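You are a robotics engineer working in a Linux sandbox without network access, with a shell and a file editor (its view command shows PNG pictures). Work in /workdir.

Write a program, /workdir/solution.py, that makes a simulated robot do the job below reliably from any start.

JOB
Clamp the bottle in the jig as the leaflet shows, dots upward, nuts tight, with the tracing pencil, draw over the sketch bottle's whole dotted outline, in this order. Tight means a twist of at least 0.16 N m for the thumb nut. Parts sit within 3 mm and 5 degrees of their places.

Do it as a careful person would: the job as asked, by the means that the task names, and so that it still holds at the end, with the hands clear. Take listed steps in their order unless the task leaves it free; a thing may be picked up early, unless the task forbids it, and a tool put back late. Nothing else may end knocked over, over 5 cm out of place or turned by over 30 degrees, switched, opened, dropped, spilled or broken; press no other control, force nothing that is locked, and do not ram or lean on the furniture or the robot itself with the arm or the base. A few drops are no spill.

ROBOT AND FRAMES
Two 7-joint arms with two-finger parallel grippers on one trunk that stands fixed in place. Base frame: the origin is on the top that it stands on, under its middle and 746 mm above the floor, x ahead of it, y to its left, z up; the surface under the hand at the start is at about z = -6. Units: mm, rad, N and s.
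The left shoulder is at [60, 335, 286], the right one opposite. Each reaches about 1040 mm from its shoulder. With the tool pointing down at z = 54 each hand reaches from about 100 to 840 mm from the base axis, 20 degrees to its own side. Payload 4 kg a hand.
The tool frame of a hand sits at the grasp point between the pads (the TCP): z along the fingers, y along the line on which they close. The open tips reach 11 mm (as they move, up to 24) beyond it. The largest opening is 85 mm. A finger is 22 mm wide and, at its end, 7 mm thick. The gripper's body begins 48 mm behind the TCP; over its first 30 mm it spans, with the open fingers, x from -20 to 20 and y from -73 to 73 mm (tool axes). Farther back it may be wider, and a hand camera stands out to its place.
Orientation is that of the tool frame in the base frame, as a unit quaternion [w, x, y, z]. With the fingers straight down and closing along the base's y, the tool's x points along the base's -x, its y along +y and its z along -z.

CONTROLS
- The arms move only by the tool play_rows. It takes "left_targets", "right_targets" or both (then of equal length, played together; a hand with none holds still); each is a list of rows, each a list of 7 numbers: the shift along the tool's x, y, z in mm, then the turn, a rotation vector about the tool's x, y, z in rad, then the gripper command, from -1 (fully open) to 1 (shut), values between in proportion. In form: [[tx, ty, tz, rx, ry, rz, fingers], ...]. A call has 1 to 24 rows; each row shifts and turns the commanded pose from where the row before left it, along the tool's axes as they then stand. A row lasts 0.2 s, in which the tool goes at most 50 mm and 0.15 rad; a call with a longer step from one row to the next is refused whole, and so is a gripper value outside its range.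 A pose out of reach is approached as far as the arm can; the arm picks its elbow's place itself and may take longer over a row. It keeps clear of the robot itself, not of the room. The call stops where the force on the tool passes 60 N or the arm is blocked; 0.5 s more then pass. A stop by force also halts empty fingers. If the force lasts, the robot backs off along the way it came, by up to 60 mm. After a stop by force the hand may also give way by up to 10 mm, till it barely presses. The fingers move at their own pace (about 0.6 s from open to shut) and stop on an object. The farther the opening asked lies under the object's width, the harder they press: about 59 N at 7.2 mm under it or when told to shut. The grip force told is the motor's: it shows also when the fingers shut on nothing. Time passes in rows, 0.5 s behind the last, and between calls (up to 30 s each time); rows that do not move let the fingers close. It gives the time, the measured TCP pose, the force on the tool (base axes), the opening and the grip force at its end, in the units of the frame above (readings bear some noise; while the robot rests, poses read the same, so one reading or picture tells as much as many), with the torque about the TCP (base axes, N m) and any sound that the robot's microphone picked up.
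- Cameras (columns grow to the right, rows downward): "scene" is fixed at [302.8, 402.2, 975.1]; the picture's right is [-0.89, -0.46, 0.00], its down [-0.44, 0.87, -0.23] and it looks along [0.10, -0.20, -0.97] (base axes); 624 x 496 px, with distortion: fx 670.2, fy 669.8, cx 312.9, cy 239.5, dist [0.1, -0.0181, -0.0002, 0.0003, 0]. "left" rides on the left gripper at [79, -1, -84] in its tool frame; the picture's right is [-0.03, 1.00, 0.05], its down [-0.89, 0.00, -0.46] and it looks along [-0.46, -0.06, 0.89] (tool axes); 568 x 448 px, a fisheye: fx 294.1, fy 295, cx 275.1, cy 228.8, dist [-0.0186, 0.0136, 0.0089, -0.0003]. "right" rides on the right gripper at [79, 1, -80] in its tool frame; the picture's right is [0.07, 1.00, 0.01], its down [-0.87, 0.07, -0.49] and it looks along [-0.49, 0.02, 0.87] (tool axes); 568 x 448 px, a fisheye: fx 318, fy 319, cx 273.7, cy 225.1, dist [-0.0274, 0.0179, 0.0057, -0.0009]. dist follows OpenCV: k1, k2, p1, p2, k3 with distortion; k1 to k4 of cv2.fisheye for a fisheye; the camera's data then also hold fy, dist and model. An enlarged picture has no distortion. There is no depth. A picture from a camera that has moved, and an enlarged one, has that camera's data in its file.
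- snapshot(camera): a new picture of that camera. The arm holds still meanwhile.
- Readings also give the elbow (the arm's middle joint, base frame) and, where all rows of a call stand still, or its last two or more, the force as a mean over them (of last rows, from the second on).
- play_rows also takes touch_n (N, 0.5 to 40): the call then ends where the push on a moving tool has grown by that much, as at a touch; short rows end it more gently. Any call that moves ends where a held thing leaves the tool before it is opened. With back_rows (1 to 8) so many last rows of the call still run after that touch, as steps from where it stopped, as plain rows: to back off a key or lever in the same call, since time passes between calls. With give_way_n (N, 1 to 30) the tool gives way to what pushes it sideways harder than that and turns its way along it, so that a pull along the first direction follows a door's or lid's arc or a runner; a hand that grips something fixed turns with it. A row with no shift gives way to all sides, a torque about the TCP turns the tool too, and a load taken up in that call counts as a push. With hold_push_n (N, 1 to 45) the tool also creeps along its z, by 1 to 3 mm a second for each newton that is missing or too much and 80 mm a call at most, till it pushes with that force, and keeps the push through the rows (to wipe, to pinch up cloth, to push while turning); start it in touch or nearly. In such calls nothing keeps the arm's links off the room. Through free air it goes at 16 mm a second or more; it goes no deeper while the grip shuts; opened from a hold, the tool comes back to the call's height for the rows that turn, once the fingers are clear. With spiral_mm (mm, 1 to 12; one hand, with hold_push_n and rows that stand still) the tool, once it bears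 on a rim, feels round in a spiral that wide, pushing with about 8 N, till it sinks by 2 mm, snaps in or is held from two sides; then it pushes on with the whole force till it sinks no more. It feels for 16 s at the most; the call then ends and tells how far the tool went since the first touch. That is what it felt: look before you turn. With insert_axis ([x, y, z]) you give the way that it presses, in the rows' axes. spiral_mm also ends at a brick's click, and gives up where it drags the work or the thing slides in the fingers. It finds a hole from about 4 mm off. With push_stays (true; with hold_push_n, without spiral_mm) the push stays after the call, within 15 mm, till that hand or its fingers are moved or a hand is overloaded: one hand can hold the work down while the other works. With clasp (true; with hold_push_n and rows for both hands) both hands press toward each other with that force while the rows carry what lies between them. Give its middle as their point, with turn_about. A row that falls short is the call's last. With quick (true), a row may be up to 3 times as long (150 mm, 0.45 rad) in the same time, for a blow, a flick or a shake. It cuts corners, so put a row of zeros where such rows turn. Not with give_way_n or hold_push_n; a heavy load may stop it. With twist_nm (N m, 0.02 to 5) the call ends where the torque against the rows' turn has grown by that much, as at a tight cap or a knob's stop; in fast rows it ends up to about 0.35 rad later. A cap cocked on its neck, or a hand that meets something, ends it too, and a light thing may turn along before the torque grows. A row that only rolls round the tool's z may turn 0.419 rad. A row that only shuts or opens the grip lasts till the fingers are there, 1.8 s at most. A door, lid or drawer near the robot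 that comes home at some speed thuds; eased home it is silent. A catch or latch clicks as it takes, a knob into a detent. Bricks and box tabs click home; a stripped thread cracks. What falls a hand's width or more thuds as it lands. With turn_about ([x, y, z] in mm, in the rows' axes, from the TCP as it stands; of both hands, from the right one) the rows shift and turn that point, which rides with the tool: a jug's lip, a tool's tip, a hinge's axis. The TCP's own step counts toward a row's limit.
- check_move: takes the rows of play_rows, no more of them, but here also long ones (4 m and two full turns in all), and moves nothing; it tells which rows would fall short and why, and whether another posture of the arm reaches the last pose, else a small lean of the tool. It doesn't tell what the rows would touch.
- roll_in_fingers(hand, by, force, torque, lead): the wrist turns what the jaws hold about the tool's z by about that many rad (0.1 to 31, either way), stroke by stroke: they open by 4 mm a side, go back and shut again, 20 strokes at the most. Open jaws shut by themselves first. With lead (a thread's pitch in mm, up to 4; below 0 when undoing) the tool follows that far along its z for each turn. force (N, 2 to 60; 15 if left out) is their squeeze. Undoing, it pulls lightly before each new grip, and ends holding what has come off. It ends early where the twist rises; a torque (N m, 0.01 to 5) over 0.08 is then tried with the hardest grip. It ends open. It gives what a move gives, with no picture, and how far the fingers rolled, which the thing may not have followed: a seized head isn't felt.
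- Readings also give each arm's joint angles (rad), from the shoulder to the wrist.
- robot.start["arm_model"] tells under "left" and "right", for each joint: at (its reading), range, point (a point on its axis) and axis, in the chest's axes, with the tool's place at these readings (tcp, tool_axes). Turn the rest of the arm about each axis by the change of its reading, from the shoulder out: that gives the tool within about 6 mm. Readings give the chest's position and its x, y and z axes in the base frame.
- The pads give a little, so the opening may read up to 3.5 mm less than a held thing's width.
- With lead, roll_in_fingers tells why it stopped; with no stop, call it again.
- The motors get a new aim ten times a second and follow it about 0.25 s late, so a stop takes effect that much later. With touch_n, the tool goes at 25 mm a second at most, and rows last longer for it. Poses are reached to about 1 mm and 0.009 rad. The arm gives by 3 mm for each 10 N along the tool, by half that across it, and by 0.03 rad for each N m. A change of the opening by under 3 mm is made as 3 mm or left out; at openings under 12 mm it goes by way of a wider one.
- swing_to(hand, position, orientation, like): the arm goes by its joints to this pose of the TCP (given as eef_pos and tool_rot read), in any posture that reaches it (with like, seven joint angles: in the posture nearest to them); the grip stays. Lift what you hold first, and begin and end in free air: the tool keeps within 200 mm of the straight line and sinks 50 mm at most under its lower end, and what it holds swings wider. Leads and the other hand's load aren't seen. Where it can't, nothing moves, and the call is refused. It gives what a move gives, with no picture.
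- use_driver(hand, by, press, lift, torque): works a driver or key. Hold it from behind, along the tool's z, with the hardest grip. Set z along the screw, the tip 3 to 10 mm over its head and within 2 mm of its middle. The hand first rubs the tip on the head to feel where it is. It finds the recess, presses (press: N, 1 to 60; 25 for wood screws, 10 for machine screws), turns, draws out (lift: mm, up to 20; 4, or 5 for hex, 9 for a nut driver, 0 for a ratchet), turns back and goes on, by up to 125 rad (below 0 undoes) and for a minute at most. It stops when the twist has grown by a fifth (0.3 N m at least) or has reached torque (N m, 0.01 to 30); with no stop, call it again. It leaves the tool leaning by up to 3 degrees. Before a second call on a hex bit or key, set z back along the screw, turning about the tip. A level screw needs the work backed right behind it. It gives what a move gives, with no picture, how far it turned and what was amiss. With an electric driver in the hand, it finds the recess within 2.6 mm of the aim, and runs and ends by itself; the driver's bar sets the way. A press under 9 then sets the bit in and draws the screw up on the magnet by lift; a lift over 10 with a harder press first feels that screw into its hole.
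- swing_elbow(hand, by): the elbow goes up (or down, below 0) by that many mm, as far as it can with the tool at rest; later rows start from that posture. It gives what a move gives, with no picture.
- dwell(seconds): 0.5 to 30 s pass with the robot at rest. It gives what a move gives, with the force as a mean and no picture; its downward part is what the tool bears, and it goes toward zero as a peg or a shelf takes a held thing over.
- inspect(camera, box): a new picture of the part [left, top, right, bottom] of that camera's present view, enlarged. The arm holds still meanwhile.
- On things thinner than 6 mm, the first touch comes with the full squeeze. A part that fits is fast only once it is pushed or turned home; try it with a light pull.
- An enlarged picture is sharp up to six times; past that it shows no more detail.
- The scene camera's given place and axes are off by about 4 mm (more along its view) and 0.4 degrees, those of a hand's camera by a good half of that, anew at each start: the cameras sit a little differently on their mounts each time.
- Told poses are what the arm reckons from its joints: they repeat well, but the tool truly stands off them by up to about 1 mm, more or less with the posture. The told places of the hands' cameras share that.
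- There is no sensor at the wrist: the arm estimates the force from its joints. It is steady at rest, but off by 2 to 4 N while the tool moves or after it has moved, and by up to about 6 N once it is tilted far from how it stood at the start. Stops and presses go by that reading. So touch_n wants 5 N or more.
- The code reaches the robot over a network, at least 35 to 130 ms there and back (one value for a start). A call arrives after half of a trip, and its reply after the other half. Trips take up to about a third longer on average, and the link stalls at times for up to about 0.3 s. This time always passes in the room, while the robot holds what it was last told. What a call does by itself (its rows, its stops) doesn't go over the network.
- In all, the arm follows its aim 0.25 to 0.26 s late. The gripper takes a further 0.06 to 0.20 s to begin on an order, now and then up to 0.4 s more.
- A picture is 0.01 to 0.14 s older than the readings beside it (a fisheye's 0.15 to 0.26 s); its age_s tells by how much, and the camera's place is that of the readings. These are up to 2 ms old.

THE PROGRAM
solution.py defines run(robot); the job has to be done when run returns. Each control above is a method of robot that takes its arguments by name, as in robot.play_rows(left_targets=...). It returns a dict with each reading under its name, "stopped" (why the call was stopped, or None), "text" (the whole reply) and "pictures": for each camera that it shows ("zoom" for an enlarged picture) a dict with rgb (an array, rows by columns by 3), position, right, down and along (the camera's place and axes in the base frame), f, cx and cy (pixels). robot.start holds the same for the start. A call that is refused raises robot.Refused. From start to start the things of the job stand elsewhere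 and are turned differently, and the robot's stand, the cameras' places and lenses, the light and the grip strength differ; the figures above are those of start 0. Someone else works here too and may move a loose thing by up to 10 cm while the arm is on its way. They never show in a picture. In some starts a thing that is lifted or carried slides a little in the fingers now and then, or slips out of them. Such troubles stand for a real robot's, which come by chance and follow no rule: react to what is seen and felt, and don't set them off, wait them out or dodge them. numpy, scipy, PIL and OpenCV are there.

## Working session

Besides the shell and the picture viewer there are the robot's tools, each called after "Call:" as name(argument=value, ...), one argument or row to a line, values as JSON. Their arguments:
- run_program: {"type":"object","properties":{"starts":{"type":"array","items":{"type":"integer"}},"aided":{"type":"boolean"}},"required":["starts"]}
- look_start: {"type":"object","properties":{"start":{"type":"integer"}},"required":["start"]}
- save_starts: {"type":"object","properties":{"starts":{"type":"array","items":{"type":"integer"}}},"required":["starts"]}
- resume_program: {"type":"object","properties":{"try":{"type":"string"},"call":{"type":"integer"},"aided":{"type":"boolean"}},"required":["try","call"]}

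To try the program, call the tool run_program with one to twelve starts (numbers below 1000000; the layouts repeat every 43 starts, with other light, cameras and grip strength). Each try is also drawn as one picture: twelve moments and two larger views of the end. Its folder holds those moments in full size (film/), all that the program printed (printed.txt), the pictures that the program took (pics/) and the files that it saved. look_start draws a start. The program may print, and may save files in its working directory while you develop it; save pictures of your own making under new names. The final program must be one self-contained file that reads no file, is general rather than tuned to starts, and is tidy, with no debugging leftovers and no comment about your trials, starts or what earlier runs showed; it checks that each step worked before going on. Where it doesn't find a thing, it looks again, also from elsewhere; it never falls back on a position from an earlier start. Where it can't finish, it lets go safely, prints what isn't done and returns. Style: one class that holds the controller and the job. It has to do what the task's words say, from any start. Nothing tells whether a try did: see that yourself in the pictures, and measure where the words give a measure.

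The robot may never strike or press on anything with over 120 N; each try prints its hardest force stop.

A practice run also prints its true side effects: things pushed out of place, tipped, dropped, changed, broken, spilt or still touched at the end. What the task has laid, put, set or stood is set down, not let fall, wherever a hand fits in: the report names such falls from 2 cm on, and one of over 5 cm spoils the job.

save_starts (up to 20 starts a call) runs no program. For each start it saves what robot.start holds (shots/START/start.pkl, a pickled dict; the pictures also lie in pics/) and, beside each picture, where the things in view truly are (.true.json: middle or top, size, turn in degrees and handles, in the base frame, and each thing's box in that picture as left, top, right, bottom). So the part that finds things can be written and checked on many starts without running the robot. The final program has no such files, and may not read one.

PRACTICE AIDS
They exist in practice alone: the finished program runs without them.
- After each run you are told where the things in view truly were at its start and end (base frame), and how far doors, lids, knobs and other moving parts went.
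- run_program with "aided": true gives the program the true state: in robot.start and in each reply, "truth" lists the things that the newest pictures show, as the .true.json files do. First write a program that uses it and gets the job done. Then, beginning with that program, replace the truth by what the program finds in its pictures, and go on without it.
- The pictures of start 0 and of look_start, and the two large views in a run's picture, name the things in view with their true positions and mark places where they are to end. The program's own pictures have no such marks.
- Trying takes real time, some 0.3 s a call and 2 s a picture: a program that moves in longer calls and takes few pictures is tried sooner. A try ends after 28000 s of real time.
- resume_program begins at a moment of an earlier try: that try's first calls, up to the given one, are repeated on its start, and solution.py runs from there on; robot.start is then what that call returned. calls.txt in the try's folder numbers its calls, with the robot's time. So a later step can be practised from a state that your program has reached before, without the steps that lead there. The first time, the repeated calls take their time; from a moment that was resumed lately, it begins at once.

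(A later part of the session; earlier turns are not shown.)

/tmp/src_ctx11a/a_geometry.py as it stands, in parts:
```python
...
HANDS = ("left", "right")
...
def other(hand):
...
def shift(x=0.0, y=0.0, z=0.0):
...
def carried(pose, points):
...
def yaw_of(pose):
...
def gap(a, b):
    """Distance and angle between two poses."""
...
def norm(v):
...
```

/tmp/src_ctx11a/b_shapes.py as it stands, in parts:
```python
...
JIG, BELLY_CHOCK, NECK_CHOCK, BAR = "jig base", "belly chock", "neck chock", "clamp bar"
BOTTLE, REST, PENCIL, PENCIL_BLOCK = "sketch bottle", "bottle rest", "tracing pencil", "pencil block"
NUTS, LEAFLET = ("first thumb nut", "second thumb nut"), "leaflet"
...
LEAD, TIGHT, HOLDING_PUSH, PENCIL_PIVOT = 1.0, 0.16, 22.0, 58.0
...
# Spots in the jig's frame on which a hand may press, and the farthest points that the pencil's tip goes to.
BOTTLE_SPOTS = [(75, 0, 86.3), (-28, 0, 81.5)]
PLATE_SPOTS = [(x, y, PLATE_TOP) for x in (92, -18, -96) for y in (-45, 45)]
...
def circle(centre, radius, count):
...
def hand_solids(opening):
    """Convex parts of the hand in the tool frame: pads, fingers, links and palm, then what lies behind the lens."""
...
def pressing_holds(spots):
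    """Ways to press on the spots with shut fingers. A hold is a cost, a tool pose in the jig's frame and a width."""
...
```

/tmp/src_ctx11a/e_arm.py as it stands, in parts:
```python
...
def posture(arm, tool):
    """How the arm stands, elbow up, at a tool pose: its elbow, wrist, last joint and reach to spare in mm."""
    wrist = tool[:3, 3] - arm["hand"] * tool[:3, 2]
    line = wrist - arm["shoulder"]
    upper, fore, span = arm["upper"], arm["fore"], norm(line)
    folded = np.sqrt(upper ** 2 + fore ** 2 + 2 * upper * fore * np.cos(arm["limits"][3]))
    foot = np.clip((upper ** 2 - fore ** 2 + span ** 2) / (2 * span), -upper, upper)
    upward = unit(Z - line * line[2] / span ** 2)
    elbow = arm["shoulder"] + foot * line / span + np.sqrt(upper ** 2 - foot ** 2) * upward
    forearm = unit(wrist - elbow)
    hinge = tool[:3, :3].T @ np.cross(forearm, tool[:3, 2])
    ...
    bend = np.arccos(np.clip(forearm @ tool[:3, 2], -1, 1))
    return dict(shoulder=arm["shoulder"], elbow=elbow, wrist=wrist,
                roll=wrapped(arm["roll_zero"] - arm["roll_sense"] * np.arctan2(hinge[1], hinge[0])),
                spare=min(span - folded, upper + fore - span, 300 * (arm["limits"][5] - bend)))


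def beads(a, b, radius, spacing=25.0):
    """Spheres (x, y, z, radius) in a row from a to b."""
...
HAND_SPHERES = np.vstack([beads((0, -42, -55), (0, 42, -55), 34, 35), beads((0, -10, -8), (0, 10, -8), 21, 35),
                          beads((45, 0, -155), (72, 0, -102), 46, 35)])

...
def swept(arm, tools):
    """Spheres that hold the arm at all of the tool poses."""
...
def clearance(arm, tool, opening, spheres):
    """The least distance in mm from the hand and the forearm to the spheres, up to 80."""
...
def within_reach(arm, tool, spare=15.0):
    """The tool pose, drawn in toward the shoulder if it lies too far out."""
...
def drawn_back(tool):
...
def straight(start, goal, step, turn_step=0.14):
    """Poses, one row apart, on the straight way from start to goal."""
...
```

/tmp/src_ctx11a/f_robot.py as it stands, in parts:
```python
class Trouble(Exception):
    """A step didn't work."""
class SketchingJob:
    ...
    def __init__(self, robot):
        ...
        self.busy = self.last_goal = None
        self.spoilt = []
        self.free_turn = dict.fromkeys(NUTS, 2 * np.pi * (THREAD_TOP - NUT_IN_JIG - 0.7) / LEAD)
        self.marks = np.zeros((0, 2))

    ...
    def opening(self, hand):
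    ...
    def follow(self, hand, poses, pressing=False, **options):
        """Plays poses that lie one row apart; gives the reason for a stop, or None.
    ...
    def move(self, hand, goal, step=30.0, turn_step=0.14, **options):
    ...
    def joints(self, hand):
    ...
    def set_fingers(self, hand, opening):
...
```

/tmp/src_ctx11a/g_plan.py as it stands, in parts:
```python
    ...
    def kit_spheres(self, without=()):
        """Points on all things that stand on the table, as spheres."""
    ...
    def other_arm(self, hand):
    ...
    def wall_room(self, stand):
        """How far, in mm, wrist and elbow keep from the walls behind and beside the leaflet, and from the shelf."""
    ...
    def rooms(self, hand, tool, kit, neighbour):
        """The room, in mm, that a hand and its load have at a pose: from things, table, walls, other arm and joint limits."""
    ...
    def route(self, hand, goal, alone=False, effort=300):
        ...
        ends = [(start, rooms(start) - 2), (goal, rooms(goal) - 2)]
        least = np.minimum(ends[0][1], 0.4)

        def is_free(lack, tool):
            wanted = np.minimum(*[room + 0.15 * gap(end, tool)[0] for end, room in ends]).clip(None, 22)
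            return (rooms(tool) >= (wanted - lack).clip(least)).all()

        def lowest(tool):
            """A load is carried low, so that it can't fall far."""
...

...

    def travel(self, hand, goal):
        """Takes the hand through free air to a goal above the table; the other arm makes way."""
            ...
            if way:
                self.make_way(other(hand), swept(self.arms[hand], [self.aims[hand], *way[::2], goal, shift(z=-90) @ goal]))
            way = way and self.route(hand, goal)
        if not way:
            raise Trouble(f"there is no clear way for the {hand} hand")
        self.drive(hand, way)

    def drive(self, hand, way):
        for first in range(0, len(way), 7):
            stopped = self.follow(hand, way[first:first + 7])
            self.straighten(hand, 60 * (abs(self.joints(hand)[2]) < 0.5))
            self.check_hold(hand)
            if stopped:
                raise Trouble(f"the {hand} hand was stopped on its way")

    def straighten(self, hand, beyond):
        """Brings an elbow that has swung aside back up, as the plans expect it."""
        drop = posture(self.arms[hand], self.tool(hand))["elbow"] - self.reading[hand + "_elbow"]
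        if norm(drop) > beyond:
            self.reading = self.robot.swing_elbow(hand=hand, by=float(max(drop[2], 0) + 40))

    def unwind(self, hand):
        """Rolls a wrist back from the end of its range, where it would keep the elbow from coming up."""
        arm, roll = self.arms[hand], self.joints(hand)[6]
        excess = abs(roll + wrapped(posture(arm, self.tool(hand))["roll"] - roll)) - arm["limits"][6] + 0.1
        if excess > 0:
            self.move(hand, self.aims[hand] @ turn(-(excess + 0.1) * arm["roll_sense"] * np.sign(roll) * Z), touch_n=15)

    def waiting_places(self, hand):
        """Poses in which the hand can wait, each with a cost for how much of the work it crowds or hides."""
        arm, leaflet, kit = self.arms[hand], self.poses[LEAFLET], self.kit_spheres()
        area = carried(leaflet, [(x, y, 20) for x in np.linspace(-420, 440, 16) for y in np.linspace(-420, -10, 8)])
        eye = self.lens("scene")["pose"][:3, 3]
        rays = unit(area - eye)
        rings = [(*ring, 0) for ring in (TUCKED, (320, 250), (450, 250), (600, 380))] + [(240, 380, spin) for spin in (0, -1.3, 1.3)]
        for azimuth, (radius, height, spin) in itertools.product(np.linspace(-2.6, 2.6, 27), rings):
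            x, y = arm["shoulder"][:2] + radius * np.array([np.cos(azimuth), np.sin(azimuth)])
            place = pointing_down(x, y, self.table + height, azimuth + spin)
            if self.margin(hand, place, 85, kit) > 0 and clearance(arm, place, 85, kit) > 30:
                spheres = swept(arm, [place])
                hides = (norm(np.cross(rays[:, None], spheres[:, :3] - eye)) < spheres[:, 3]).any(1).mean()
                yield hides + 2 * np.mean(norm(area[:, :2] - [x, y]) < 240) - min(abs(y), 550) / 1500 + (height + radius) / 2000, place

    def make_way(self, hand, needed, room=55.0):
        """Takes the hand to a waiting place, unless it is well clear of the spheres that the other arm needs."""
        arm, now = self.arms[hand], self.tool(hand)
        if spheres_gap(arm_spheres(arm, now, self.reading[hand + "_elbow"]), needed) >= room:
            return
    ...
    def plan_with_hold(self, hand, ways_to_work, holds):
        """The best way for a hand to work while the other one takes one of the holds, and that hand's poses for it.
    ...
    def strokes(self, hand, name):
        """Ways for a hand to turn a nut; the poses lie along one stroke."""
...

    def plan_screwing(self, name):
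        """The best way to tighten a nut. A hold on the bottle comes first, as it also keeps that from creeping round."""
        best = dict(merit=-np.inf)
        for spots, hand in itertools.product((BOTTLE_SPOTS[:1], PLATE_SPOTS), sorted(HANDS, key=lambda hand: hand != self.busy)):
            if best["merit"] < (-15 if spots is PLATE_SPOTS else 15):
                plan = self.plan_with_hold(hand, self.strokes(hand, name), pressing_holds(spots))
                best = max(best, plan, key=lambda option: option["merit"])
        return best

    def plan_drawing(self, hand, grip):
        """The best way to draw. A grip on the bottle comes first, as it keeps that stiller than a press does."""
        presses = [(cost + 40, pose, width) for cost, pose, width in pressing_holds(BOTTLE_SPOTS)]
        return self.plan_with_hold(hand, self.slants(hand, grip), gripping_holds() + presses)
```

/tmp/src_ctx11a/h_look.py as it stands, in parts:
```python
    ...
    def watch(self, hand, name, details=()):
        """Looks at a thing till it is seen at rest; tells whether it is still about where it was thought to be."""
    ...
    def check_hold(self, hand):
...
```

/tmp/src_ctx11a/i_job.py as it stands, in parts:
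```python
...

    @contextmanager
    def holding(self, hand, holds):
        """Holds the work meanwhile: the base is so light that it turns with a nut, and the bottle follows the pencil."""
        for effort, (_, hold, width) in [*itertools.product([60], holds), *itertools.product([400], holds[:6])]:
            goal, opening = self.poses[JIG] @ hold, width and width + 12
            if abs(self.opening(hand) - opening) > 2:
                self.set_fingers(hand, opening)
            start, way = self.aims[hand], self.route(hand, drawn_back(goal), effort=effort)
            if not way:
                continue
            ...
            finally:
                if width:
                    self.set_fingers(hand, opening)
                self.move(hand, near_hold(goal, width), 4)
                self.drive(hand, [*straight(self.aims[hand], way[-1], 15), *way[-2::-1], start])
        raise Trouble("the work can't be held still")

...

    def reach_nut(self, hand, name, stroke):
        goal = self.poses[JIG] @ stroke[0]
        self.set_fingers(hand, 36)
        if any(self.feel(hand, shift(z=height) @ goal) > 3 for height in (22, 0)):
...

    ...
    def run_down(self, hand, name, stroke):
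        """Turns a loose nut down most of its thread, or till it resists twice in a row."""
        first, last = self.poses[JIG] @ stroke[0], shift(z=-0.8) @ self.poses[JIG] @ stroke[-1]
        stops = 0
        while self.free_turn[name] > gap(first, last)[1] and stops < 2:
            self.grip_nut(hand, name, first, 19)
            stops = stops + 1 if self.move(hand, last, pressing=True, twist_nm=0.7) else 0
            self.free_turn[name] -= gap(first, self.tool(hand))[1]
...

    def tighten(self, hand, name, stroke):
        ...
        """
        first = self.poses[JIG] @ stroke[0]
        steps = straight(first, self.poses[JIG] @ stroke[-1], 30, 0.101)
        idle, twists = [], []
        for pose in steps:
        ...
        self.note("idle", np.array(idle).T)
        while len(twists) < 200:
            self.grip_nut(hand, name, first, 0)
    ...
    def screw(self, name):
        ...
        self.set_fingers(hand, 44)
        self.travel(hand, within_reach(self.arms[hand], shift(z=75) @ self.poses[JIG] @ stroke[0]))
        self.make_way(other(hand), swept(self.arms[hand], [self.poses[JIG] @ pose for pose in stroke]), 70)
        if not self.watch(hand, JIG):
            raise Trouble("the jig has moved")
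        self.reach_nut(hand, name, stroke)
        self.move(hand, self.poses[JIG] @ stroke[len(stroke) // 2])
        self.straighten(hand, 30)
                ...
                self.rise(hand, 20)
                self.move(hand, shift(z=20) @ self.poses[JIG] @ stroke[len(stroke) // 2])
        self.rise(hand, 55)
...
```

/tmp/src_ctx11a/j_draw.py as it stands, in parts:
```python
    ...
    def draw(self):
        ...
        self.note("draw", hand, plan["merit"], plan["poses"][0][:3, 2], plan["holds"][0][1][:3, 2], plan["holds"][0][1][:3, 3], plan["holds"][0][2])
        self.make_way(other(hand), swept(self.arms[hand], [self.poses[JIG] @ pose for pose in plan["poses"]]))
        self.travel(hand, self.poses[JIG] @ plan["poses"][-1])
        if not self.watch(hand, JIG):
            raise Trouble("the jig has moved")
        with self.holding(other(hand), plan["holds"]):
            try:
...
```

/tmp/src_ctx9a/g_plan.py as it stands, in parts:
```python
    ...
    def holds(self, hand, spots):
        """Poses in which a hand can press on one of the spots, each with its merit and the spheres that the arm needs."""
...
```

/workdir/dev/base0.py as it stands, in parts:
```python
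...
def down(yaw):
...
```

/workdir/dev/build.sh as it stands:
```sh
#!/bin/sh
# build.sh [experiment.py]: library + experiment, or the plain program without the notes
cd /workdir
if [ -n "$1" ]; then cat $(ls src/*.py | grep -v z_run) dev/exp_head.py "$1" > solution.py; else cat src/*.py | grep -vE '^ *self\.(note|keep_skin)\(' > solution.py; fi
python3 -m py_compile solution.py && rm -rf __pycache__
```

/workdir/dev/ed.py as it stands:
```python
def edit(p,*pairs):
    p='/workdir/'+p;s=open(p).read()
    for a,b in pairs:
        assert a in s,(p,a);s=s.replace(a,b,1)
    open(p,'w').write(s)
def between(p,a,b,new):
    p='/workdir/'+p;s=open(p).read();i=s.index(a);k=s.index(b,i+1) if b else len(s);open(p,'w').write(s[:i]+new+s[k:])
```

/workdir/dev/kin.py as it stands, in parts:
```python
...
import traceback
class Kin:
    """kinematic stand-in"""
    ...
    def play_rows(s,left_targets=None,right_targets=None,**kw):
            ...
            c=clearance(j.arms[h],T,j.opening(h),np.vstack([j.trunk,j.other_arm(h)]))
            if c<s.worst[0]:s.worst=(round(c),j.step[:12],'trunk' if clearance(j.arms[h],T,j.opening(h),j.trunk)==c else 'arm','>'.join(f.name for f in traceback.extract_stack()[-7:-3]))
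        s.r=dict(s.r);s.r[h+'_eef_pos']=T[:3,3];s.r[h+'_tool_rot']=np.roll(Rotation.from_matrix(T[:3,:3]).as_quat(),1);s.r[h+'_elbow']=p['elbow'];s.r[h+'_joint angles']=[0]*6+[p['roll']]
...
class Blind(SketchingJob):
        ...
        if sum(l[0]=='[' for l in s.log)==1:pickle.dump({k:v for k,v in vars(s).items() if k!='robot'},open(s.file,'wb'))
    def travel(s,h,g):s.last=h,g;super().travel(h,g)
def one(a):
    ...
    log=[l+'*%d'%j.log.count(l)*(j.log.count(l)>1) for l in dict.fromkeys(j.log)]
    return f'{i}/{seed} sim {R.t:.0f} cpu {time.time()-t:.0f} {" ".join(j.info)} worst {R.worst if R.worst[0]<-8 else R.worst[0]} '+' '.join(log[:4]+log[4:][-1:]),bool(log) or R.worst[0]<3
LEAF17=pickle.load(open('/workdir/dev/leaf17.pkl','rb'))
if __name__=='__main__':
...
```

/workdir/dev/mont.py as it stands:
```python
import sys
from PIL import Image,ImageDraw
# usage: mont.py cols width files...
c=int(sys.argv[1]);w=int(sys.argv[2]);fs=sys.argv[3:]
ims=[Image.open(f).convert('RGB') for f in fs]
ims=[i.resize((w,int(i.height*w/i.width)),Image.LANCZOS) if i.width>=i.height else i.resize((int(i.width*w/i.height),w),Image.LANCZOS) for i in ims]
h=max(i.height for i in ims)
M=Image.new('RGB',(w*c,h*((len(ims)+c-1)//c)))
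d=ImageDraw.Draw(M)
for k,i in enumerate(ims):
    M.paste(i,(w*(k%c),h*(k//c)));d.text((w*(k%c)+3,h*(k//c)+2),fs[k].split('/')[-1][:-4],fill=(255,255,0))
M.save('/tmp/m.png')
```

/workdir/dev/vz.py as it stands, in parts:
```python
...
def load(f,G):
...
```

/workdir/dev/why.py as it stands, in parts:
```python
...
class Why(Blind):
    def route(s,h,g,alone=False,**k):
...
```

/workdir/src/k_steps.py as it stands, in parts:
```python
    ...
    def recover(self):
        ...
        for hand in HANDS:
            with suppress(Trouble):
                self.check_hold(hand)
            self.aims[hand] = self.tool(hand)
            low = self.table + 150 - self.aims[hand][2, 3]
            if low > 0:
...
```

```bash
cd /workdir/dev; export OMP_NUM_THREADS=1; cat > /tmp/e1.py <<'E'
import sys;sys.path.insert(0,'/workdir/dev')
from ed import *
edit('src/e_arm.py',
 ('"""How the arm stands, elbow up, at a tool pose: its elbow, wrist, last joint and reach to spare in mm."""',
  '"""How the arm stands, elbow up, at a tool pose: its elbow, wrist, last two joints and reach to spare in mm."""'),
 ('return dict(shoulder=arm["shoulder"], elbow=elbow, wrist=wrist,\n','return dict(shoulder=arm["shoulder"], elbow=elbow, wrist=wrist, bend=bend,\n'))
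edit('src/f_robot.py',('        self.spoilt = []\n','        self.spoilt = []\n        self.blocked = {hand: [] for hand in HANDS}\n'))
edit('src/g_plan.py',
 ('''        least = np.minimum(ends[0][1], 0.4)

        def is_free(lack, tool):
            wanted = np.minimum(*[room + 0.15 * gap(end, tool)[0] for end, room in ends]).clip(None, 22)
            return (rooms(tool) >= (wanted - lack).clip(least)).all()
''','''        least = np.minimum(ends[0][1], 0.4)
        blocked = [pose for pose in self.blocked[hand] if min(gap(pose, start)[0], gap(pose, goal)[0]) > 40]

        def is_free(lack, tool):
            wanted = np.minimum(*[room + 0.15 * gap(end, tool)[0] for end, room in ends]).clip(None, 22)
            return all(gap(pose, tool)[0] > 35 for pose in blocked) and (rooms(tool) >= (wanted - lack).clip(least)).all()
'''),
 ('''            if way:
                self.make_way(other(hand), swept(self.arms[hand], [self.aims[hand], *way[::2], goal, shift(z=-90) @ goal]))
''','''            if way:
                with suppress(Trouble):
                    self.make_way(other(hand), swept(self.arms[hand], [self.aims[hand], *way[::2], goal, shift(z=-90) @ goal]))
'''))
between('src/g_plan.py','    def drive(self','    def straighten(','''    def drive(self, hand, way):
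        """Follows a way. If the arm is stopped, it goes back a little, and later ways avoid that place."""
        behind = [self.aims[hand], *way[:self.advance(hand, way)]]
        if len(behind) <= len(way):
            self.blocked[hand].append(self.tool(hand))
            self.advance(hand, straight(self.aims[hand], behind[-1], 30) + behind[-2:-5:-1])
            raise Trouble(f"the {hand} hand was stopped on its way")

    def advance(self, hand, way):
        """Follows a way piece by piece, and keeps the elbow up; gives how many of the poses were passed."""
        done = 0
        while done < len(way):
            delicate = any(self.is_delicate(hand, tool) for tool in way[done:done + 9])
            piece = way[done:done + (2 if delicate else 7)]
            stopped = self.follow(hand, piece)
            self.untwist(hand)
            self.straighten(hand, 15 if delicate or abs(self.joints(hand)[2]) > 0.5 else 60)
            self.check_hold(hand)
            if stopped:
                return done + int(np.argmin([np.dot(gap(self.tool(hand), pose), (1, 300)) for pose in piece]))
            done += len(piece)
        return done

    def is_delicate(self, hand, tool):
        """Whether the elbow swings aside easily at a tool pose, or has little room to do so."""
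        arm, stand = self.arms[hand], posture(self.arms[hand], tool)
        return (stand["bend"] < 0.7 or self.wall_room(stand) < 70
                or clearance(arm, tool, self.opening(hand), np.vstack([self.trunk, self.other_arm(hand)])) < 35)

    def untwist(self, hand):
        """Turns back an upper arm that has twisted while it stood upright, if the hand has room to sway meanwhile."""
        swing, lean, twist, elbow, _, bend, roll = self.joints(hand)
        tool = self.tool(hand)
        sway = norm(tool[:3, 3] - self.arms[hand]["shoulder"]) * abs(lean) * np.sin(twist / 2) ** 2
        if abs(twist) > 1.3 and min(self.rooms(hand, tool, self.kit_spheres(), self.other_arm(hand))[:4]) > sway + 20:
            with suppress(self.robot.Refused):
                self.reading = self.robot.swing_to(hand=hand, position=tool[:3, 3].tolist(), orientation=self.reading[hand + "_tool_rot"],
                                                   like=[swing - twist, lean * float(np.cos(twist)), 0, elbow, 0, bend, roll])
                self.aims[hand] = self.tool(hand)
            if gap(tool, self.tool(hand))[0] > 4:
                raise Trouble(f"the {hand} arm was stopped as it turned")

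''')
between('src/g_plan.py','    def plan_screwing(','    def plan_drawing(','''    def plan_screwing(self, name):
        """The best way to tighten a nut. A press on the bottle over its chock comes first, as that holds both bottle and base."""
        best, choices = dict(merit=-np.inf), ((BOTTLE_SPOTS[:1], 15), (BOTTLE_SPOTS[1:2], 5), (PLATE_SPOTS, -15))
        for (spots, enough), hand in itertools.product(choices, sorted(HANDS, key=lambda hand: hand != self.busy)):
            if best["merit"] < enough:
                plan = self.plan_with_hold(hand, self.strokes(hand, name), pressing_holds(spots))
                best = max(best, plan, key=lambda option: option["merit"])
        return best

''')
edit('src/g_plan.py',('pressing_holds(BOTTLE_SPOTS)]','pressing_holds(BOTTLE_SPOTS[1:])]'))
edit('src/b_shapes.py',('BOTTLE_SPOTS = [(75, 0, 86.3), (-28, 0, 81.5)]','BOTTLE_SPOTS = [(54, 0, 86.3), (75, 0, 86.3), (-28, 0, 81.5)]'))
edit('src/i_job.py',
 ('''            if not way:
                continue
            self.drive(hand, way)
            try:
''','''            if not way or not self.drive(hand, way):
                continue
            try:
'''),
 ('self.drive(hand, [*straight(self.aims[hand], way[-1], 15), *way[-2::-1], start])','self.advance(hand, [*straight(self.aims[hand], way[-1], 15), *way[-2::-1], start])'),
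 ('''    def reach_nut(self, hand, name, stroke):
        goal = self.poses[JIG] @ stroke[0]
''','''    def on_nut(self, name, pose):
        """A pose of a stroke, at the height to which the nut has come down."""
        return self.poses[JIG] @ shift(z=1.7 + LEAD * max(self.free_turn[name], 0) / (2 * np.pi)) @ pose

    def reach_nut(self, hand, name, stroke):
        goal = self.on_nut(name, stroke[0])
'''),
 ('''        first, last = self.poses[JIG] @ stroke[0], shift(z=-0.8) @ self.poses[JIG] @ stroke[-1]
        stops = 0
        while self.free_turn[name] > gap(first, last)[1] and stops < 2:
''','''        stops = 0
        while self.free_turn[name] > gap(stroke[0], stroke[-1])[1] and stops < 2:
            first, last = self.on_nut(name, stroke[0]), shift(z=-0.8) @ self.on_nut(name, stroke[-1])
'''),
 ('''        first = self.poses[JIG] @ stroke[0]
        steps = straight(first, self.poses[JIG] @ stroke[-1], 30, 0.101)
''','''        first = self.on_nut(name, stroke[0])
        steps = straight(first, self.on_nut(name, stroke[-1]), 30, 0.101)
'''),
 ('while len(twists) < 200:','while len(twists) < 160:'),
 ('self.move(hand, self.poses[JIG] @ stroke[len(stroke) // 2])','self.move(hand, self.on_nut(name, stroke[len(stroke) // 2]))'),
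 ('self.move(hand, shift(z=20) @ self.poses[JIG] @ stroke[len(stroke) // 2])','self.move(hand, shift(z=20) @ self.on_nut(name, stroke[len(stroke) // 2]))'))
between('src/g_plan.py','    def drive(self','    def advance(','''    def drive(self, hand, way):
        """Follows a way, and tells whether to its end. After a stop the hand goes back a little, and later ways avoid that place."""
        passed = [self.aims[hand], *way[:self.advance(hand, way)]]
        if len(passed) <= len(way):
            self.blocked[hand].append(self.tool(hand))
            self.advance(hand, straight(self.aims[hand], passed[-1], 30) + passed[-2:-5:-1])
        return len(passed) > len(way)

''')
edit('src/g_plan.py',
 ('''                with suppress(Trouble):
                    self.make_way(''','''                self.make_way('''),
 ('''        if not way:
            raise Trouble(f"there is no clear way for the {hand} hand")
        self.drive(hand, way)
''','''        if not way:
            raise Trouble(f"there is no clear way for the {hand} hand")
        if not self.drive(hand, way):
            raise Trouble(f"the {hand} hand was stopped on its way")
'''),
 ('''            if way:
                self.drive(hand, way)
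                return
''','''            if way and self.drive(hand, way):
                return
'''))
E
python3 /tmp/e1.py; grep -n "drive(" ../src/*.py; cat ../src/a_geometry.py
```

```text
../src/g_plan.py:97:        if not self.drive(hand, way):
../src/g_plan.py:100:    def drive(self, hand, way):
../src/g_plan.py:181:            if way and self.drive(hand, way):
../src/i_job.py:222:            if not way or not self.drive(hand, way):
"""Builds the sketching jig, clamps the bottle in it and traces the bottle's dotted outline.

Lengths are in mm and angles in rad. A pose is a 4 x 4 matrix in the base frame.
"""
import itertools
from contextlib import contextmanager, suppress
from functools import lru_cache, partial

import cv2
import numpy as np
from scipy import ndimage
from scipy.optimize import least_squares
from scipy.sparse.csgraph import connected_components
from scipy.spatial import ConvexHull, cKDTree
from scipy.spatial.distance import cdist
from scipy.spatial.transform import Rotation

HANDS = ("left", "right")
X, Y, Z = np.eye(3)


def other(hand):
    return HANDS[hand == "left"]


# ---------------------------------------------------------------- poses and cameras

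def shift(x=0.0, y=0.0, z=0.0):
    pose = np.eye(4)
    pose[:3, 3] = x, y, z
    return pose


def turn(vector):
    pose = np.eye(4)
    pose[:3, :3] = Rotation.from_rotvec(vector).as_matrix()
    return pose


def flat_pose(x, y, z, yaw):
    return shift(x, y, z) @ turn(yaw * Z)


def pointing_down(x, y, z, yaw):
    """A tool pose with the fingers down and the camera's side toward yaw."""
    return flat_pose(x, y, z, yaw) @ turn(np.pi * X)


def wrapped(angle):
    return (angle + np.pi) % (2 * np.pi) - np.pi


def inverse(pose):
    return np.linalg.inv(pose)


def carried(pose, points):
    return np.asarray(points, float) @ pose[:3, :3].T + pose[:3, 3]


def yaw_of(pose):
    return np.arctan2(pose[1, 0], pose[0, 0])


def level(pose):
    """The frame at a pose's place that has its yaw and no tilt."""
    return flat_pose(*pose[:3, 3], yaw_of(pose))


def grid(*lines):
    return np.array(list(itertools.product(*lines)), float)


def rotation_vector(pose):
    return Rotation.from_matrix(pose[:3, :3]).as_rotvec()


def gap(a, b):
    """Distance and angle between two poses."""
    return norm(a[:3, 3] - b[:3, 3]), norm(rotation_vector(inverse(a) @ b))


def norm(v):
    return np.linalg.norm(v, axis=-1)


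def unit(v):
    return v / (norm(v)[..., None] + 1e-12)


def nudged(pose, frame, twist):
    """The pose after a shift and a turn given in the axes, and about the origin, of frame."""
    return frame @ shift(*twist[:3]) @ turn(twist[3:]) @ inverse(frame) @ pose


def told_camera_pose(picture):
    pose = shift(*picture["position"])
    axes = np.column_stack([picture["right"], picture["down"], picture["along"]])
    pose[:3, :3] = Rotation.from_matrix(axes).as_matrix()
    return pose


def project(view, points):
    """Pixels of base-frame points in a view (a picture that carries its camera's pose)."""
    p = (points - view["pose"][:3, 3]) @ view["pose"][:3, :3]
    k = view.get("dist")
    if view.get("model") == "fisheye":
        r = norm(p[..., :2]) + 1e-9
        t = np.minimum(np.arctan2(r, p[..., 2]), 1.6)
        t2 = t * t
        xy = p[..., :2] * (t * (1 + t2 * (k[0] + t2 * (k[1] + t2 * (k[2] + t2 * k[3])))) / r)[..., None]
    else:
        xy = np.clip(p[..., :2] / np.maximum(p[..., 2:], 1e-3), -20, 20)
        if k is not None:
            r2 = np.minimum((xy * xy).sum(-1, keepdims=True), 1.5)
            xy = xy * (1 + r2 * (k[0] + r2 * (k[1] + r2 * k[4])))
    return xy * [view["f"], view.get("fy", view["f"])] + [view["cx"], view["cy"]]


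def in_picture(view, pixels, margin=2):
    height, width = view["rgb"].shape[:2]
    return ((pixels > margin) & (pixels < [width - 1 - margin, height - 1 - margin])).all(-1)


def sight_lines(view, pixels):
    """Unit rays through pixels of an undistorted view."""
    xy = (np.asarray(pixels, float) - [view["cx"], view["cy"]]) / view["f"]
    return unit(np.concatenate([xy, np.ones_like(xy[..., :1])], -1)) @ view["pose"][:3, :3].T


def sample(image, pixels):
    pixels = pixels.astype(np.float32)
    return cv2.remap(image, pixels[..., 0], pixels[..., 1], cv2.INTER_LINEAR, borderMode=cv2.BORDER_REPLICATE)


def tones(view, blur):
    """The smoothed logarithm of a view's colours, in which contrast doesn't depend on the light."""
    blur = round(float(2 ** (round(2 * np.log2(max(blur, 0.7))) / 2)), 2)
    store = view.setdefault("tones", {})
    if blur not in store:
        store[blur] = np.log(cv2.GaussianBlur(view["rgb"].astype(np.float32), (0, 0), blur) + 30)
    return store[blur]
```

```bash
cd /workdir/dev; export OMP_NUM_THREADS=1; cat > /tmp/e2.py <<'E'
import sys;sys.path.insert(0,'/workdir/dev')
from ed import *
edit('src/g_plan.py',('''            if way and self.drive(hand, way):
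                return
''','''            if way:
                self.drive(hand, way)
                return
'''),('orientation=self.reading[hand + "_tool_rot"],','orientation=list(self.reading[hand + "_tool_rot"]),'))
edit('src/i_job.py',('''        for effort, (_, hold, width) in [*itertools.product([60], holds), *itertools.product([400], holds[:6])]:
''','''        most_stops = len(self.blocked[hand]) + 2
        for effort, (_, hold, width) in [*itertools.product([60], holds), *itertools.product([400], holds[:6])]:
            if len(self.blocked[hand]) > most_stops:
                break
'''))
E
python3 /tmp/e2.py; ./build.sh dev/x_job.py; cat offplan.py | head -30; timeout 560 python3 kin.py 0 2 6 11 27 30 31 32 34 35 37 39 40 42 14
```

```text
import sys,pickle,time;sys.path.insert(0,'/workdir/dev')
from vz import *
G=lib();globals().update(G)
np.set_printoptions(precision=2,suppress=True,linewidth=200)
import lay
exec(open('/workdir/dev/exp_head.py').read().split('import lay')[1])
class Fake:
    def __init__(s,i):s.start=pickle.load(open(f'/workdir/shots/{i}/start.pkl','rb'))
def job(i):
    j=SketchingJob(Fake(i));j.reading=dict(j.reading);set_truth(j,lay.truth(i));return j
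def load_job(f):
    st=pickle.load(open('/workdir/runs/'+f,'rb'));j=SketchingJob.__new__(SketchingJob);R=Fake(0);R.start=st.pop('start');st.pop('x');vars(j).update(st);j.robot=R;j.note=print;return j
def put(j,h,T):
    j.aims[h]=T;p=posture(j.arms[h],T);j.reading[h+'_eef_pos']=T[:3,3];j.reading[h+'_tool_rot']=np.roll(Rotation.from_matrix(T[:3,:3]).as_quat(),1)
    j.reading[h+'_elbow']=p['elbow'];j.reading[h+'_joint angles']=[0]*6+[p['roll']]
if __name__=='__main__':
  for i in map(int,sys.argv[1:]) if sys.argv[1:] else range(43):
    t=time.time();j=job(i);out=[]
    for h in HANDS:
        H=j.choose_home(h);out.append('stay' if H is j.aims[h] else '%4.1f'%yaw_of(H));put(j,h,H)
    for n in(BELLY_CHOCK,NECK_CHOCK,BOTTLE,BAR,*NUTS,PENCIL):
        if n not in j.poses:out.append('   ???  ');continue
        p=j.plan(n,j.poses[n],*j.seats(n))
        if 'hand' not in p:out.append('  NONE  ');j.poses[n]=j.seats(n)[0][0]
        else:
            out.append('%s%3.0f/%.1f'%(p['hand'][0].upper() if p['gape']>10 else p['hand'][0],p['merit'],np.arccos(min(1,-p['grip'][2,2]))));j.poses[n]=p['place'];j.busy=p['hand']
        j.fitted.append(n)
    print('%2d'%i,*out,'%.0fs'%(time.time()-t))
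2/0 sim 884 cpu 36 l-2/5/P r20/9/B r-7 worst -5 
6/0 sim 825 cpu 39 r17/9/B l14/9/B l16 worst (-10, 'tracing the ', 'arm', 'attempt>draw>trace_outline>move') 
11/0 sim 745 cpu 39 r17/9/B r17/9/B r-43 PRESS worst (-9, 'tracing the ', 'arm', 'attempt>draw>trace_outline>move') 
27/0 sim 745 cpu 50 l23/9/B l9/5/B r6 worst -7 
30/0 sim 917 cpu 109 l0/5/P r6/9/B r1 worst -8 
31/0 sim 411 cpu 385 r-11/5/B r-19/9/B r-40/5/B r-46/3/B r-62/5/B r-70/9/B r-83/5/B r-97/3/B worst -7 [tight first thumb nut: work can't be held still]*8 FAIL
32/0 sim 807 cpu 34 l21/9/B r23/9/B r0 worst (-19, 'tightening t', 'arm', 'one>attempt>screw>move') 
34/0 sim 746 cpu 25 l23/9/B l23/9/B r1 worst (-10, 'tracing the ', 'arm', 'attempt>draw>trace_outline>move') 
35/0 sim 795 cpu 50 r24/9/B r26/9/B r4 worst -2 
37/0 sim 737 cpu 30 l21/9/B r23/9/B r15 worst -3 
39/0 sim 863 cpu 33 r7/9/B r26/9/B r13 worst -5 
40/0 sim 914 cpu 73 r18/9/B r17/9/B l-41 PRESS worst -4 
42/0 sim 810 cpu 27 l19/9/B l23/9/B l6 worst -7 
14/0 sim 788 cpu 27 r28/9/B r23/9/B l16 worst -5 
```

```bash
cd /workdir/dev; export OMP_NUM_THREADS=1; cat why.py; cat vz.py | head -60; ls
```

```text
from kin import *
def rooms(j,hand,tool,alone=True):
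    arm,kit=j.arms[hand],j.kit_spheres();nb=j.other_arm(hand)[:1 if alone else None];name,ih=j.held.get(hand,(None,None));st=posture(arm,tool)
    return np.array([clearance(arm,tool,j.opening(hand),kit),solid_clearance(SHAPES[name]['solids'],tool@ih,np.vstack([kit,nb])) if name else 80,25+j.wall_room(st),spheres_gap(arm_spheres(arm,tool,st['elbow']),nb)-8,10*st['spare'],500*(arm['limits'][6]-abs(st['roll']))]).round()
class Why(Blind):
    def route(s,h,g,alone=False,**k):
        t=time.time();w=super().route(h,g,alone,**k)
        if not w and not k:print('NOWAY',h,'alone' if alone else 'both','start',rooms(s,h,s.aims[h],alone),'goal',rooms(s,h,g,alone),g[:3,3],'%.1fs'%(time.time()-t))
        return w
    def dump(s):pass
def blind(f,cls=Why):
    st=pickle.load(open('/workdir/runs/'+f,'rb'));R=Kin(0);R.start=st.pop('start');st.pop('x');j=R.j=cls.__new__(cls);vars(j).update(st);j.robot=R
    R.r=dict(j.reading);R.r['stopped']=None;j.log=[];j.info=[];j.step='x';vars(j).setdefault('marks',np.zeros((0,2)));vars(j).setdefault('free_turn',dict.fromkeys(NUTS,34.6));return j
if __name__=='__main__':
    j=blind('039_start276/trouble1.pkl');print(j.attempt(lambda:j.turn_bottle(1,.06),2),j.log,j.robot.worst)
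    j=blind('039_start294/trouble1.pkl');print(j.attempt(lambda:j.mount(BOTTLE),2),j.log,j.robot.worst)
import json,glob,os,sys,numpy as np,cv2
from PIL import Image
def lib(*names):
    g={};t=''.join(open(f).read() for f in sorted(glob.glob('/workdir/src/*.py')) if not names or os.path.basename(f)[0] in names)
    f=f'/tmp/lib_{"".join(names)}.py';open(f,'w').write(t);exec(compile(t,f,'exec'),g)
    return g
def load(f,G):
    if not os.path.exists(f):
        r,n=f.split(':');f=glob.glob(f'/workdir/runs/{r}_*/pics/{int(n):03d}_*.png')[0]
    v=json.load(open(f[:-4]+'.json'));v['rgb']=np.array(Image.open(f).convert('RGB'));v['pose']=G['told_camera_pose'](v);v['screens']=[];v['file']=f
    return v
def overlay(G,v,items,others=(),k=1):
    im=cv2.resize(v['rgb'],None,fx=k,fy=k,interpolation=cv2.INTER_CUBIC)
    for shape,pose in items:
        eye=v['pose'][:3,3];P,_=G['outline'](shape,G['carried'](np.linalg.inv(pose),eye));P=G['carried'](pose,P)
        P=P[~G['hidden'](P,eye,[(shape['solids'],pose),*v['screens'],*others])]
        for u in G['project'](v,P):
            if abs(u).max()<5000: cv2.circle(im,(int(((u[0]+.5)*k-.5)*16),int(((u[1]+.5)*k-.5)*16)),16,(0,255,0),-1,cv2.LINE_AA,4)
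    return im
def mont(ims,cols,w,out='/tmp/m.png'):
    ims=[cv2.resize(i,None,fx=w/max(i.shape[:2]),fy=w/max(i.shape[:2]),interpolation=cv2.INTER_AREA) for i in ims]
    h=max(i.shape[0] for i in ims);M=np.zeros((h*((len(ims)+cols-1)//cols),w*cols,3),np.uint8)
    for k,i in enumerate(ims):M[h*(k//cols):h*(k//cols)+i.shape[0],w*(k%cols):w*(k%cols)+i.shape[1]]=i if i.ndim==3 else i[...,None]
    Image.fromarray(M).save(out)
def spy(run):
    d=run if os.path.isdir(run) else sorted(glob.glob(f'/workdir/runs/{run}*'))[0]
    return [json.loads(l) for l in open(d+'/spy.jsonl')]
def toolpose(run,n,h):
    from scipy.spatial.transform import Rotation
    last=None
    for e in spy(run):
        r=e.get('r',{})
        if h+'_eef_pos' in r:last=r
        if r.get('file','').startswith(f'pics/{n:03d}_'):break
    q=last[h+'_tool_rot'];T=np.eye(4);T[:3,3]=last[h+'_eef_pos'];T[:3,:3]=Rotation.from_quat(q[1:]+q[:1]).as_matrix();return T,last[h+'_opening']
def survey(d,G,tags=None):
    import pickle
    out=[]
    for tag,v in pickle.load(open(d+'/views.pkl','rb')):
        if tags and tag not in tags:continue
        v['rgb']=np.array(Image.open(d+'/'+v['file']).convert('RGB'));v['tag']=tag
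        v['screens']=[(G['hand_solids'](85)[:7],v['tool'])] if 'tool' in v else []
        out.append(v)
    return out
__pycache__
base0.py
build.sh
chk.py
ed.py
exp_head.py
joints.py
jt.py
kin.py
lay.py
leaf17.pkl
mont.py
moved.py
notes.sh
offplan.py
parfit.py
rel.py
replay.py
roll.py
s.sh
show.py
spy.py
t.py
t_cal.py
t_draw.py
t_hold.py
t_leaf.py
t_spot.py
timing.py
tips.py
top.py
track.py
vz.py
why.py
x_draw.py
x_draw2.py
x_fine.py
x_flip.py
x_job.py
x_lock.py
x_lock2.py
x_multi.py
x_nut.py
x_room.py
x_settle.py
x_survey.py
x_survey2.py
```

```bash
cd /workdir/dev; export OMP_NUM_THREADS=1; cat >> why.py <<'E'
def failed(f,cls=Why):
    i=int(f.split('fail')[1].split('_')[0]);R=Kin(i);j=R.j=cls.__new__(cls);vars(j).update(pickle.load(open(f,'rb')));j.robot=R;R.r=dict(j.reading);return j
E
sed -i "s/vars(j).setdefault('marks'/vars(j).setdefault('blocked',{h:[] for h in HANDS});vars(j).setdefault('marks'/" why.py
cat > /tmp/w31.py <<'E'
import sys;sys.path.insert(0,'/workdir/dev')
from why import *
j=failed('/tmp/fail31_0.pkl');j.spoilt=[]
for n in (JIG,LEAFLET,PENCIL):print(n,j.poses[n][:3,3],np.degrees(yaw_of(j.poses[n])))
p=j.plan_screwing(NUTS[0]);h=p['hand'];o=other(h)
print(h,p['merit'],len(p['holds']))
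put(j,h,j.on_nut(NUTS[0],p['poses'][len(p['poses'])//2]))
print('worker',j.aims[h][:3,3],j.reading[h+'_elbow'],'helper',j.aims[o][:3,3],j.reading[o+'_elbow'],rooms(j,o,j.aims[o],False))
j.reading[o+'_opening']=0
for m,H,w in p['holds'][:8]:
    g=drawn_back(j.poses[JIG]@H);print(round(m),H[:3,3],g[:3,3],g[:3,2],rooms(j,o,g,False),posture(j.arms[o],g)['wrist'],bool(j.route(o,g,alone=True,effort=20)))
E
python3 /tmp/w31.py; python3 mont.py 2 620 ../shots/31/pics/000_scene.png ../shots/31/pics/000_right.png
```

```text
jig base [172. 151. -10.] -86.0
leaflet [411.51 134.58 -10.  ] -91.0
tracing pencil [152. -48.   2.] -12.0
right -10.792980705945947 3
worker [204.38 218.42 109.04] [135.99 -41.2  582.27] helper [-204.78  693.91  240.  ] [-34.95 460.61 674.38] [  42.   80.  567.   60. 2136. 1517.]
-25 [ 54.   -11.38 108.79] [116.81  93.01 170.01] [ 0.68  0.05 -0.73] [  7.  80. 548.  49. 718. 517.] [-93.64  78.29 396.46] True
-25 [ 54.    -8.46 111.51] [119.73  93.21 172.73] [ 0.68  0.05 -0.73] [  12.   80.  545.   44.  712. 1298.] [-90.72  78.5  399.19] True
-36 [ 54.    -8.46 111.51] [119.73  93.21 172.73] [ 0.68  0.05 -0.73] [ 12.  80. 545.  44. 712. 186.] [-90.72  78.5  399.19] True
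```

View /tmp/m.png

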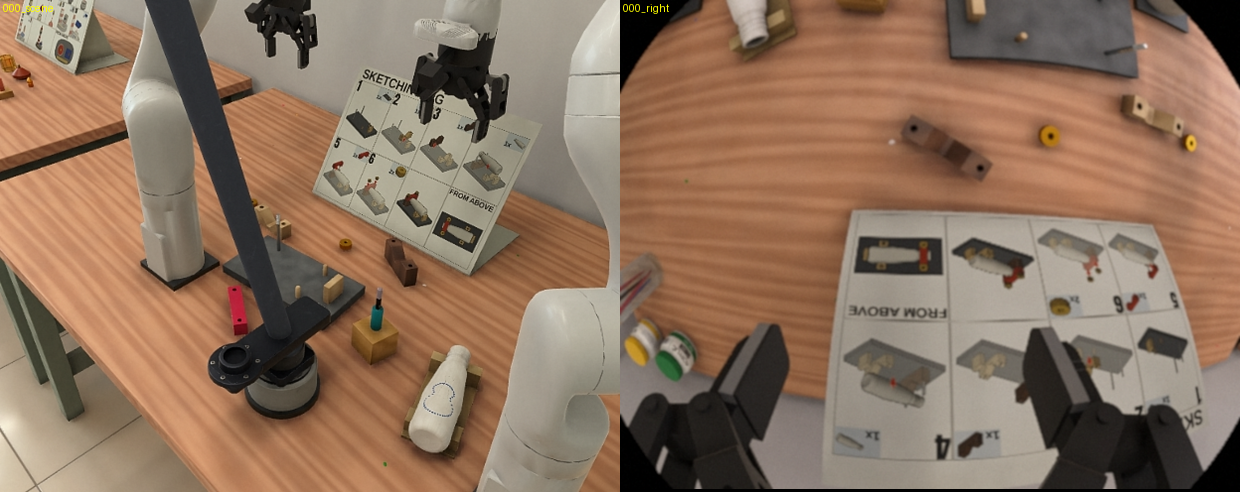

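```bash
cd /workdir/dev; export OMP_NUM_THREADS=1; cat > /tmp/e3.py <<'E'
import sys;sys.path.insert(0,'/workdir/dev')
from ed import *
between('src/g_plan.py','    def travel(self','    def drive(','''    def travel(self, hand, goal, going_past=False):
        """Takes the hand through free air to a goal. The other arm makes way, unless the hand is going past it and can."""
        self.busy, self.last_goal = hand, goal
        if np.less(gap(self.aims[hand], goal), (15, 0.15)).all():
            way = straight(self.aims[hand], goal, 30)
        else:
            way = going_past and self.route(hand, goal)
        wanted = not way and self.route(hand, goal, alone=True)
        if wanted:
            self.make_way(other(hand), swept(self.arms[hand], [self.aims[hand], *wanted[::2], goal, shift(z=-90) @ goal]))
            way = self.route(hand, goal)
        if not way:
            raise Trouble(f"there is no clear way for the {hand} hand")
        if not self.drive(hand, way):
            raise Trouble(f"the {hand} hand was stopped on its way")

''')
edit('src/i_job.py',('''    @contextmanager
    def holding(''','''    def go_to_work(self, plan, pose):
        """Takes the working hand to a pose in the jig's frame, with the other one on the side from which it can take its hold."""
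        hand, helper, jig = plan["hand"], other(plan["hand"]), self.poses[JIG]
        goal, entries = within_reach(self.arms[hand], jig @ pose, 4), [drawn_back(jig @ hold) for _, hold, _ in plan["holds"]]
        self.travel(hand, goal)
        self.open_for_hold(helper, plan["holds"][0][2])
        if not any(self.route(helper, entry, effort=60) for entry in entries[:12:3]):
            self.travel(helper, entries[0])
            self.travel(hand, goal, going_past=True)
        self.make_way(helper, swept(self.arms[hand], [jig @ pose for pose in plan["poses"]]), 70)
        if not self.watch(hand, JIG):
            raise Trouble("the jig has moved")

    def open_for_hold(self, hand, width):
        opening = width + 12 if width else 0
        if abs(self.opening(hand) - opening) > 2:
            self.set_fingers(hand, opening)

    @contextmanager
    def holding('''),
('''            goal, opening = self.poses[JIG] @ hold, width and width + 12
            if abs(self.opening(hand) - opening) > 2:
                self.set_fingers(hand, opening)
            start, way = self.aims[hand], self.route(hand, drawn_back(goal), effort=effort)
''','''            self.open_for_hold(hand, width)
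            start, goal = self.aims[hand], self.poses[JIG] @ hold
            way = self.route(hand, drawn_back(goal), effort=effort)
'''),
('''                if width:
                    self.set_fingers(hand, opening)
''','''                self.open_for_hold(hand, width)
'''),
('''        self.travel(hand, within_reach(self.arms[hand], shift(z=75) @ self.poses[JIG] @ stroke[0]))
        self.make_way(other(hand), swept(self.arms[hand], [self.poses[JIG] @ pose for pose in stroke]), 70)
        if not self.watch(hand, JIG):
            raise Trouble("the jig has moved")
''','''        self.go_to_work(plan, shift(z=75) @ stroke[0])
'''))
edit('src/j_draw.py',('''        self.travel(hand, self.poses[JIG] @ plan["poses"][-1])
        if not self.watch(hand, JIG):
            raise Trouble("the jig has moved")
''','''        self.go_to_work(plan, plan["poses"][-1])
'''))
E
python3 /tmp/e3.py; ./build.sh dev/x_job.py; timeout 560 python3 kin.py 0 31 30 2 32
```

```text
multiprocessing.pool.RemoteTraceback: 
"""
Traceback (most recent call last):
  File "/workdir/dev/kin.py", line 67, in one
    if j.attempt(step):j.log.append('FAIL');break
       ~~~~~~~~~^^^^^^
  File "/tmp/lib_.py", line 2412, in attempt
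    step()
    ~~~~^^
  File "/tmp/lib_.py", line 2130, in screw
    self.go_to_work(plan, shift(z=75) @ stroke[0])
    ~~~~~~~~~~~~~~~^^^^^^^^^^^^^^^^^^^^^^^^^^^^^^^
  File "/tmp/lib_.py", line 2027, in go_to_work
    self.travel(hand, goal, going_past=True)
    ~~~~~~~~~~~^^^^^^^^^^^^^^^^^^^^^^^^^^^^^
TypeError: Blind.travel() got an unexpected keyword argument 'going_past'
"""

The above exception was the direct cause of the following exception:

Traceback (most recent call last):
  File "/workdir/dev/kin.py", line 75, in <module>
    for s,bad in p.imap(one,[(i,seed) for i in ids or range(43)]):
                 ~~~~~~^^^^^^^^^^^^^^^^^^^^^^^^^^^^^^^^^^^^^^^^^^
TypeError: Blind.travel() got an unexpected keyword argument 'going_past'
```

```bash
cd /workdir/dev; export OMP_NUM_THREADS=1; python3 - <<'E'
import sys;sys.path.insert(0,'/workdir/dev')
from ed import *
edit('src/j_draw.py',('''        self.make_way(other(hand), swept(self.arms[hand], [self.poses[JIG] @ pose for pose in plan["poses"]]))
''',''))
edit('dev/kin.py',("def travel(s,h,g):s.last=h,g;super().travel(h,g)","def travel(s,h,g,**k):s.last=h,g;s.info+=['PAST']*len(k);super().travel(h,g,**k)"))
E
./build.sh dev/x_job.py; timeout 560 python3 kin.py 0 31 30 2 32
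```

```text
31/0 sim 978 cpu 111 r-11/5/B PAST r-6/5/P PAST l11 worst -6 shift jig base 136 [tightsecond thumb nut: urn the second thumb nut]
30/0 sim 909 cpu 106 l0/5/P r6/9/B PAST r1 worst -8 
2/0 sim 883 cpu 33 l-2/5/P r20/9/B r-7 worst -5 
32/0 sim 807 cpu 31 l21/9/B r23/9/B r0 worst (-19, 'tightening t', 'arm', 'one>attempt>screw>move') 
```

```bash
cd /workdir/dev; export OMP_NUM_THREADS=1; python3 - <<'E'
import sys;sys.path.insert(0,'/workdir/dev')
from ed import *
edit('dev/kin.py',('''class Kin:''','''from scipy.spatial import HalfspaceIntersection
from scipy.optimize import linprog
@lru_cache(None)
def hand_points(o):
    P=[]
    for k,F in enumerate(hand_solids(o)):
        c=linprog([0,0,0,-1],A_ub=np.c_[F[:,:3],np.ones(len(F))],b_ub=-F[:,3],bounds=(None,None)).x[:3];V=HalfspaceIntersection(F,c).intersections
        if k in(7,11):V=np.vstack([circle(z*Z,43,12)[:,:3] for z in np.linspace(V[:,2].min(),V[:,2].max(),12)])
        else:V=np.vstack([V[:,None]*t+V[None]*(1-t) for t in(.25,.5,1)]).reshape(-1,3)
        P.append(V)
    P=np.unique(np.vstack(P).round(),axis=0);return P
def true_gap(j,h,T):
    o=other(h);P=carried(j.tool(o),hand_points(round(j.opening(o))));Q=carried(T,hand_points(round(j.opening(h))))
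    return cKDTree(P).query(Q)[0].min()
class Kin:'''),
('''            if c<s.worst[0]''','''            if c<0:s.true=min(s.true,true_gap(j,h,T))
            if c<s.worst[0]'''),('s.t=0;','s.t=0;s.true=99;'),("worst {R","true {R.true:.0f} worst {R"))
E
timeout 560 python3 kin.py 0 32 6 11 34
```

```text
32/0 sim 807 cpu 33 l21/9/B r23/9/B r0 true 6 worst (-19, 'tightening t', 'arm', 'one>attempt>screw>move') 
6/0 sim 879 cpu 103 r17/9/B l14/9/B l16 PAST true 3 worst -6 
11/0 sim 745 cpu 38 r17/9/B r17/9/B r-43 PRESS true 10 worst (-9, 'tracing the ', 'arm', 'attempt>draw>trace_outline>move') 
34/0 sim 745 cpu 26 l23/9/B l23/9/B r1 true 2 worst (-10, 'tracing the ', 'arm', 'attempt>draw>trace_outline>move') 
```

```bash
cd /workdir/dev; export OMP_NUM_THREADS=1; python3 - <<'E'
import sys;sys.path.insert(0,'/workdir/dev')
from ed import *
edit('dev/kin.py',("    return cKDTree(P).query(Q)[0].min()","    d,k=cKDTree(P).query(Q);i=d.argmin();return round(d[i]),j.step[:5],traceback.extract_stack()[-6].name,str(hand_points(round(j.opening(h)))[i].astype(int)),str(hand_points(round(j.opening(o)))[k[i]].astype(int))"),
('s.true=99;','s.true=(99,);'),("true {R.true:.0f} worst {R.worst if R.worst[0]<-8 else R.worst[0]}","true {R.true if R.true[0]<8 else R.true[0]} worst {R.worst if R.worst[0]<-20 or R.worst[0]<0 and R.worst[2]=='trunk' else R.worst[0]}".replace("'trunk'",'"trunk"')))
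E
timeout 560 python3 kin.py 0 32 6 34 11
```

```text
32/0 sim 807 cpu 36 l21/9/B r23/9/B r0 true (6, 'traci', 'trace_outline', '[ 20  27 -17]', '[-62  10 -86]') worst -19 
6/0 sim 879 cpu 105 r17/9/B l14/9/B l16 PAST true (3, 'traci', 'drive', '[-20  66 -35]', '[ -62   21 -107]') worst -6 
34/0 sim 745 cpu 24 l23/9/B l23/9/B r1 true (2, 'traci', 'trace_outline', '[ 20 -32 -19]', '[-62 -10 -96]') worst -10 
11/0 sim 745 cpu 37 r17/9/B r17/9/B r-43 PRESS true 10 worst -9 
```

```bash
cd /workdir/dev; export OMP_NUM_THREADS=1; python3 - <<'E'
import sys;sys.path.insert(0,'/workdir/dev')
from ed import *
edit('src/e_arm.py',("beads((45, 0, -155), (72, 0, -102), 46, 35)])","beads((45, 0, -155), (72, 0, -102), 46, 35), (-38, 0, -105, 34)])"))
E
./build.sh dev/x_job.py; python3 kin.py 0 > /tmp/kin0.txt 2>&1; cat /tmp/kin0.txt
```

```text
Still running in the background as job /tmp/bash_jobs.1000/ffe22704299d (pid 16493).
```

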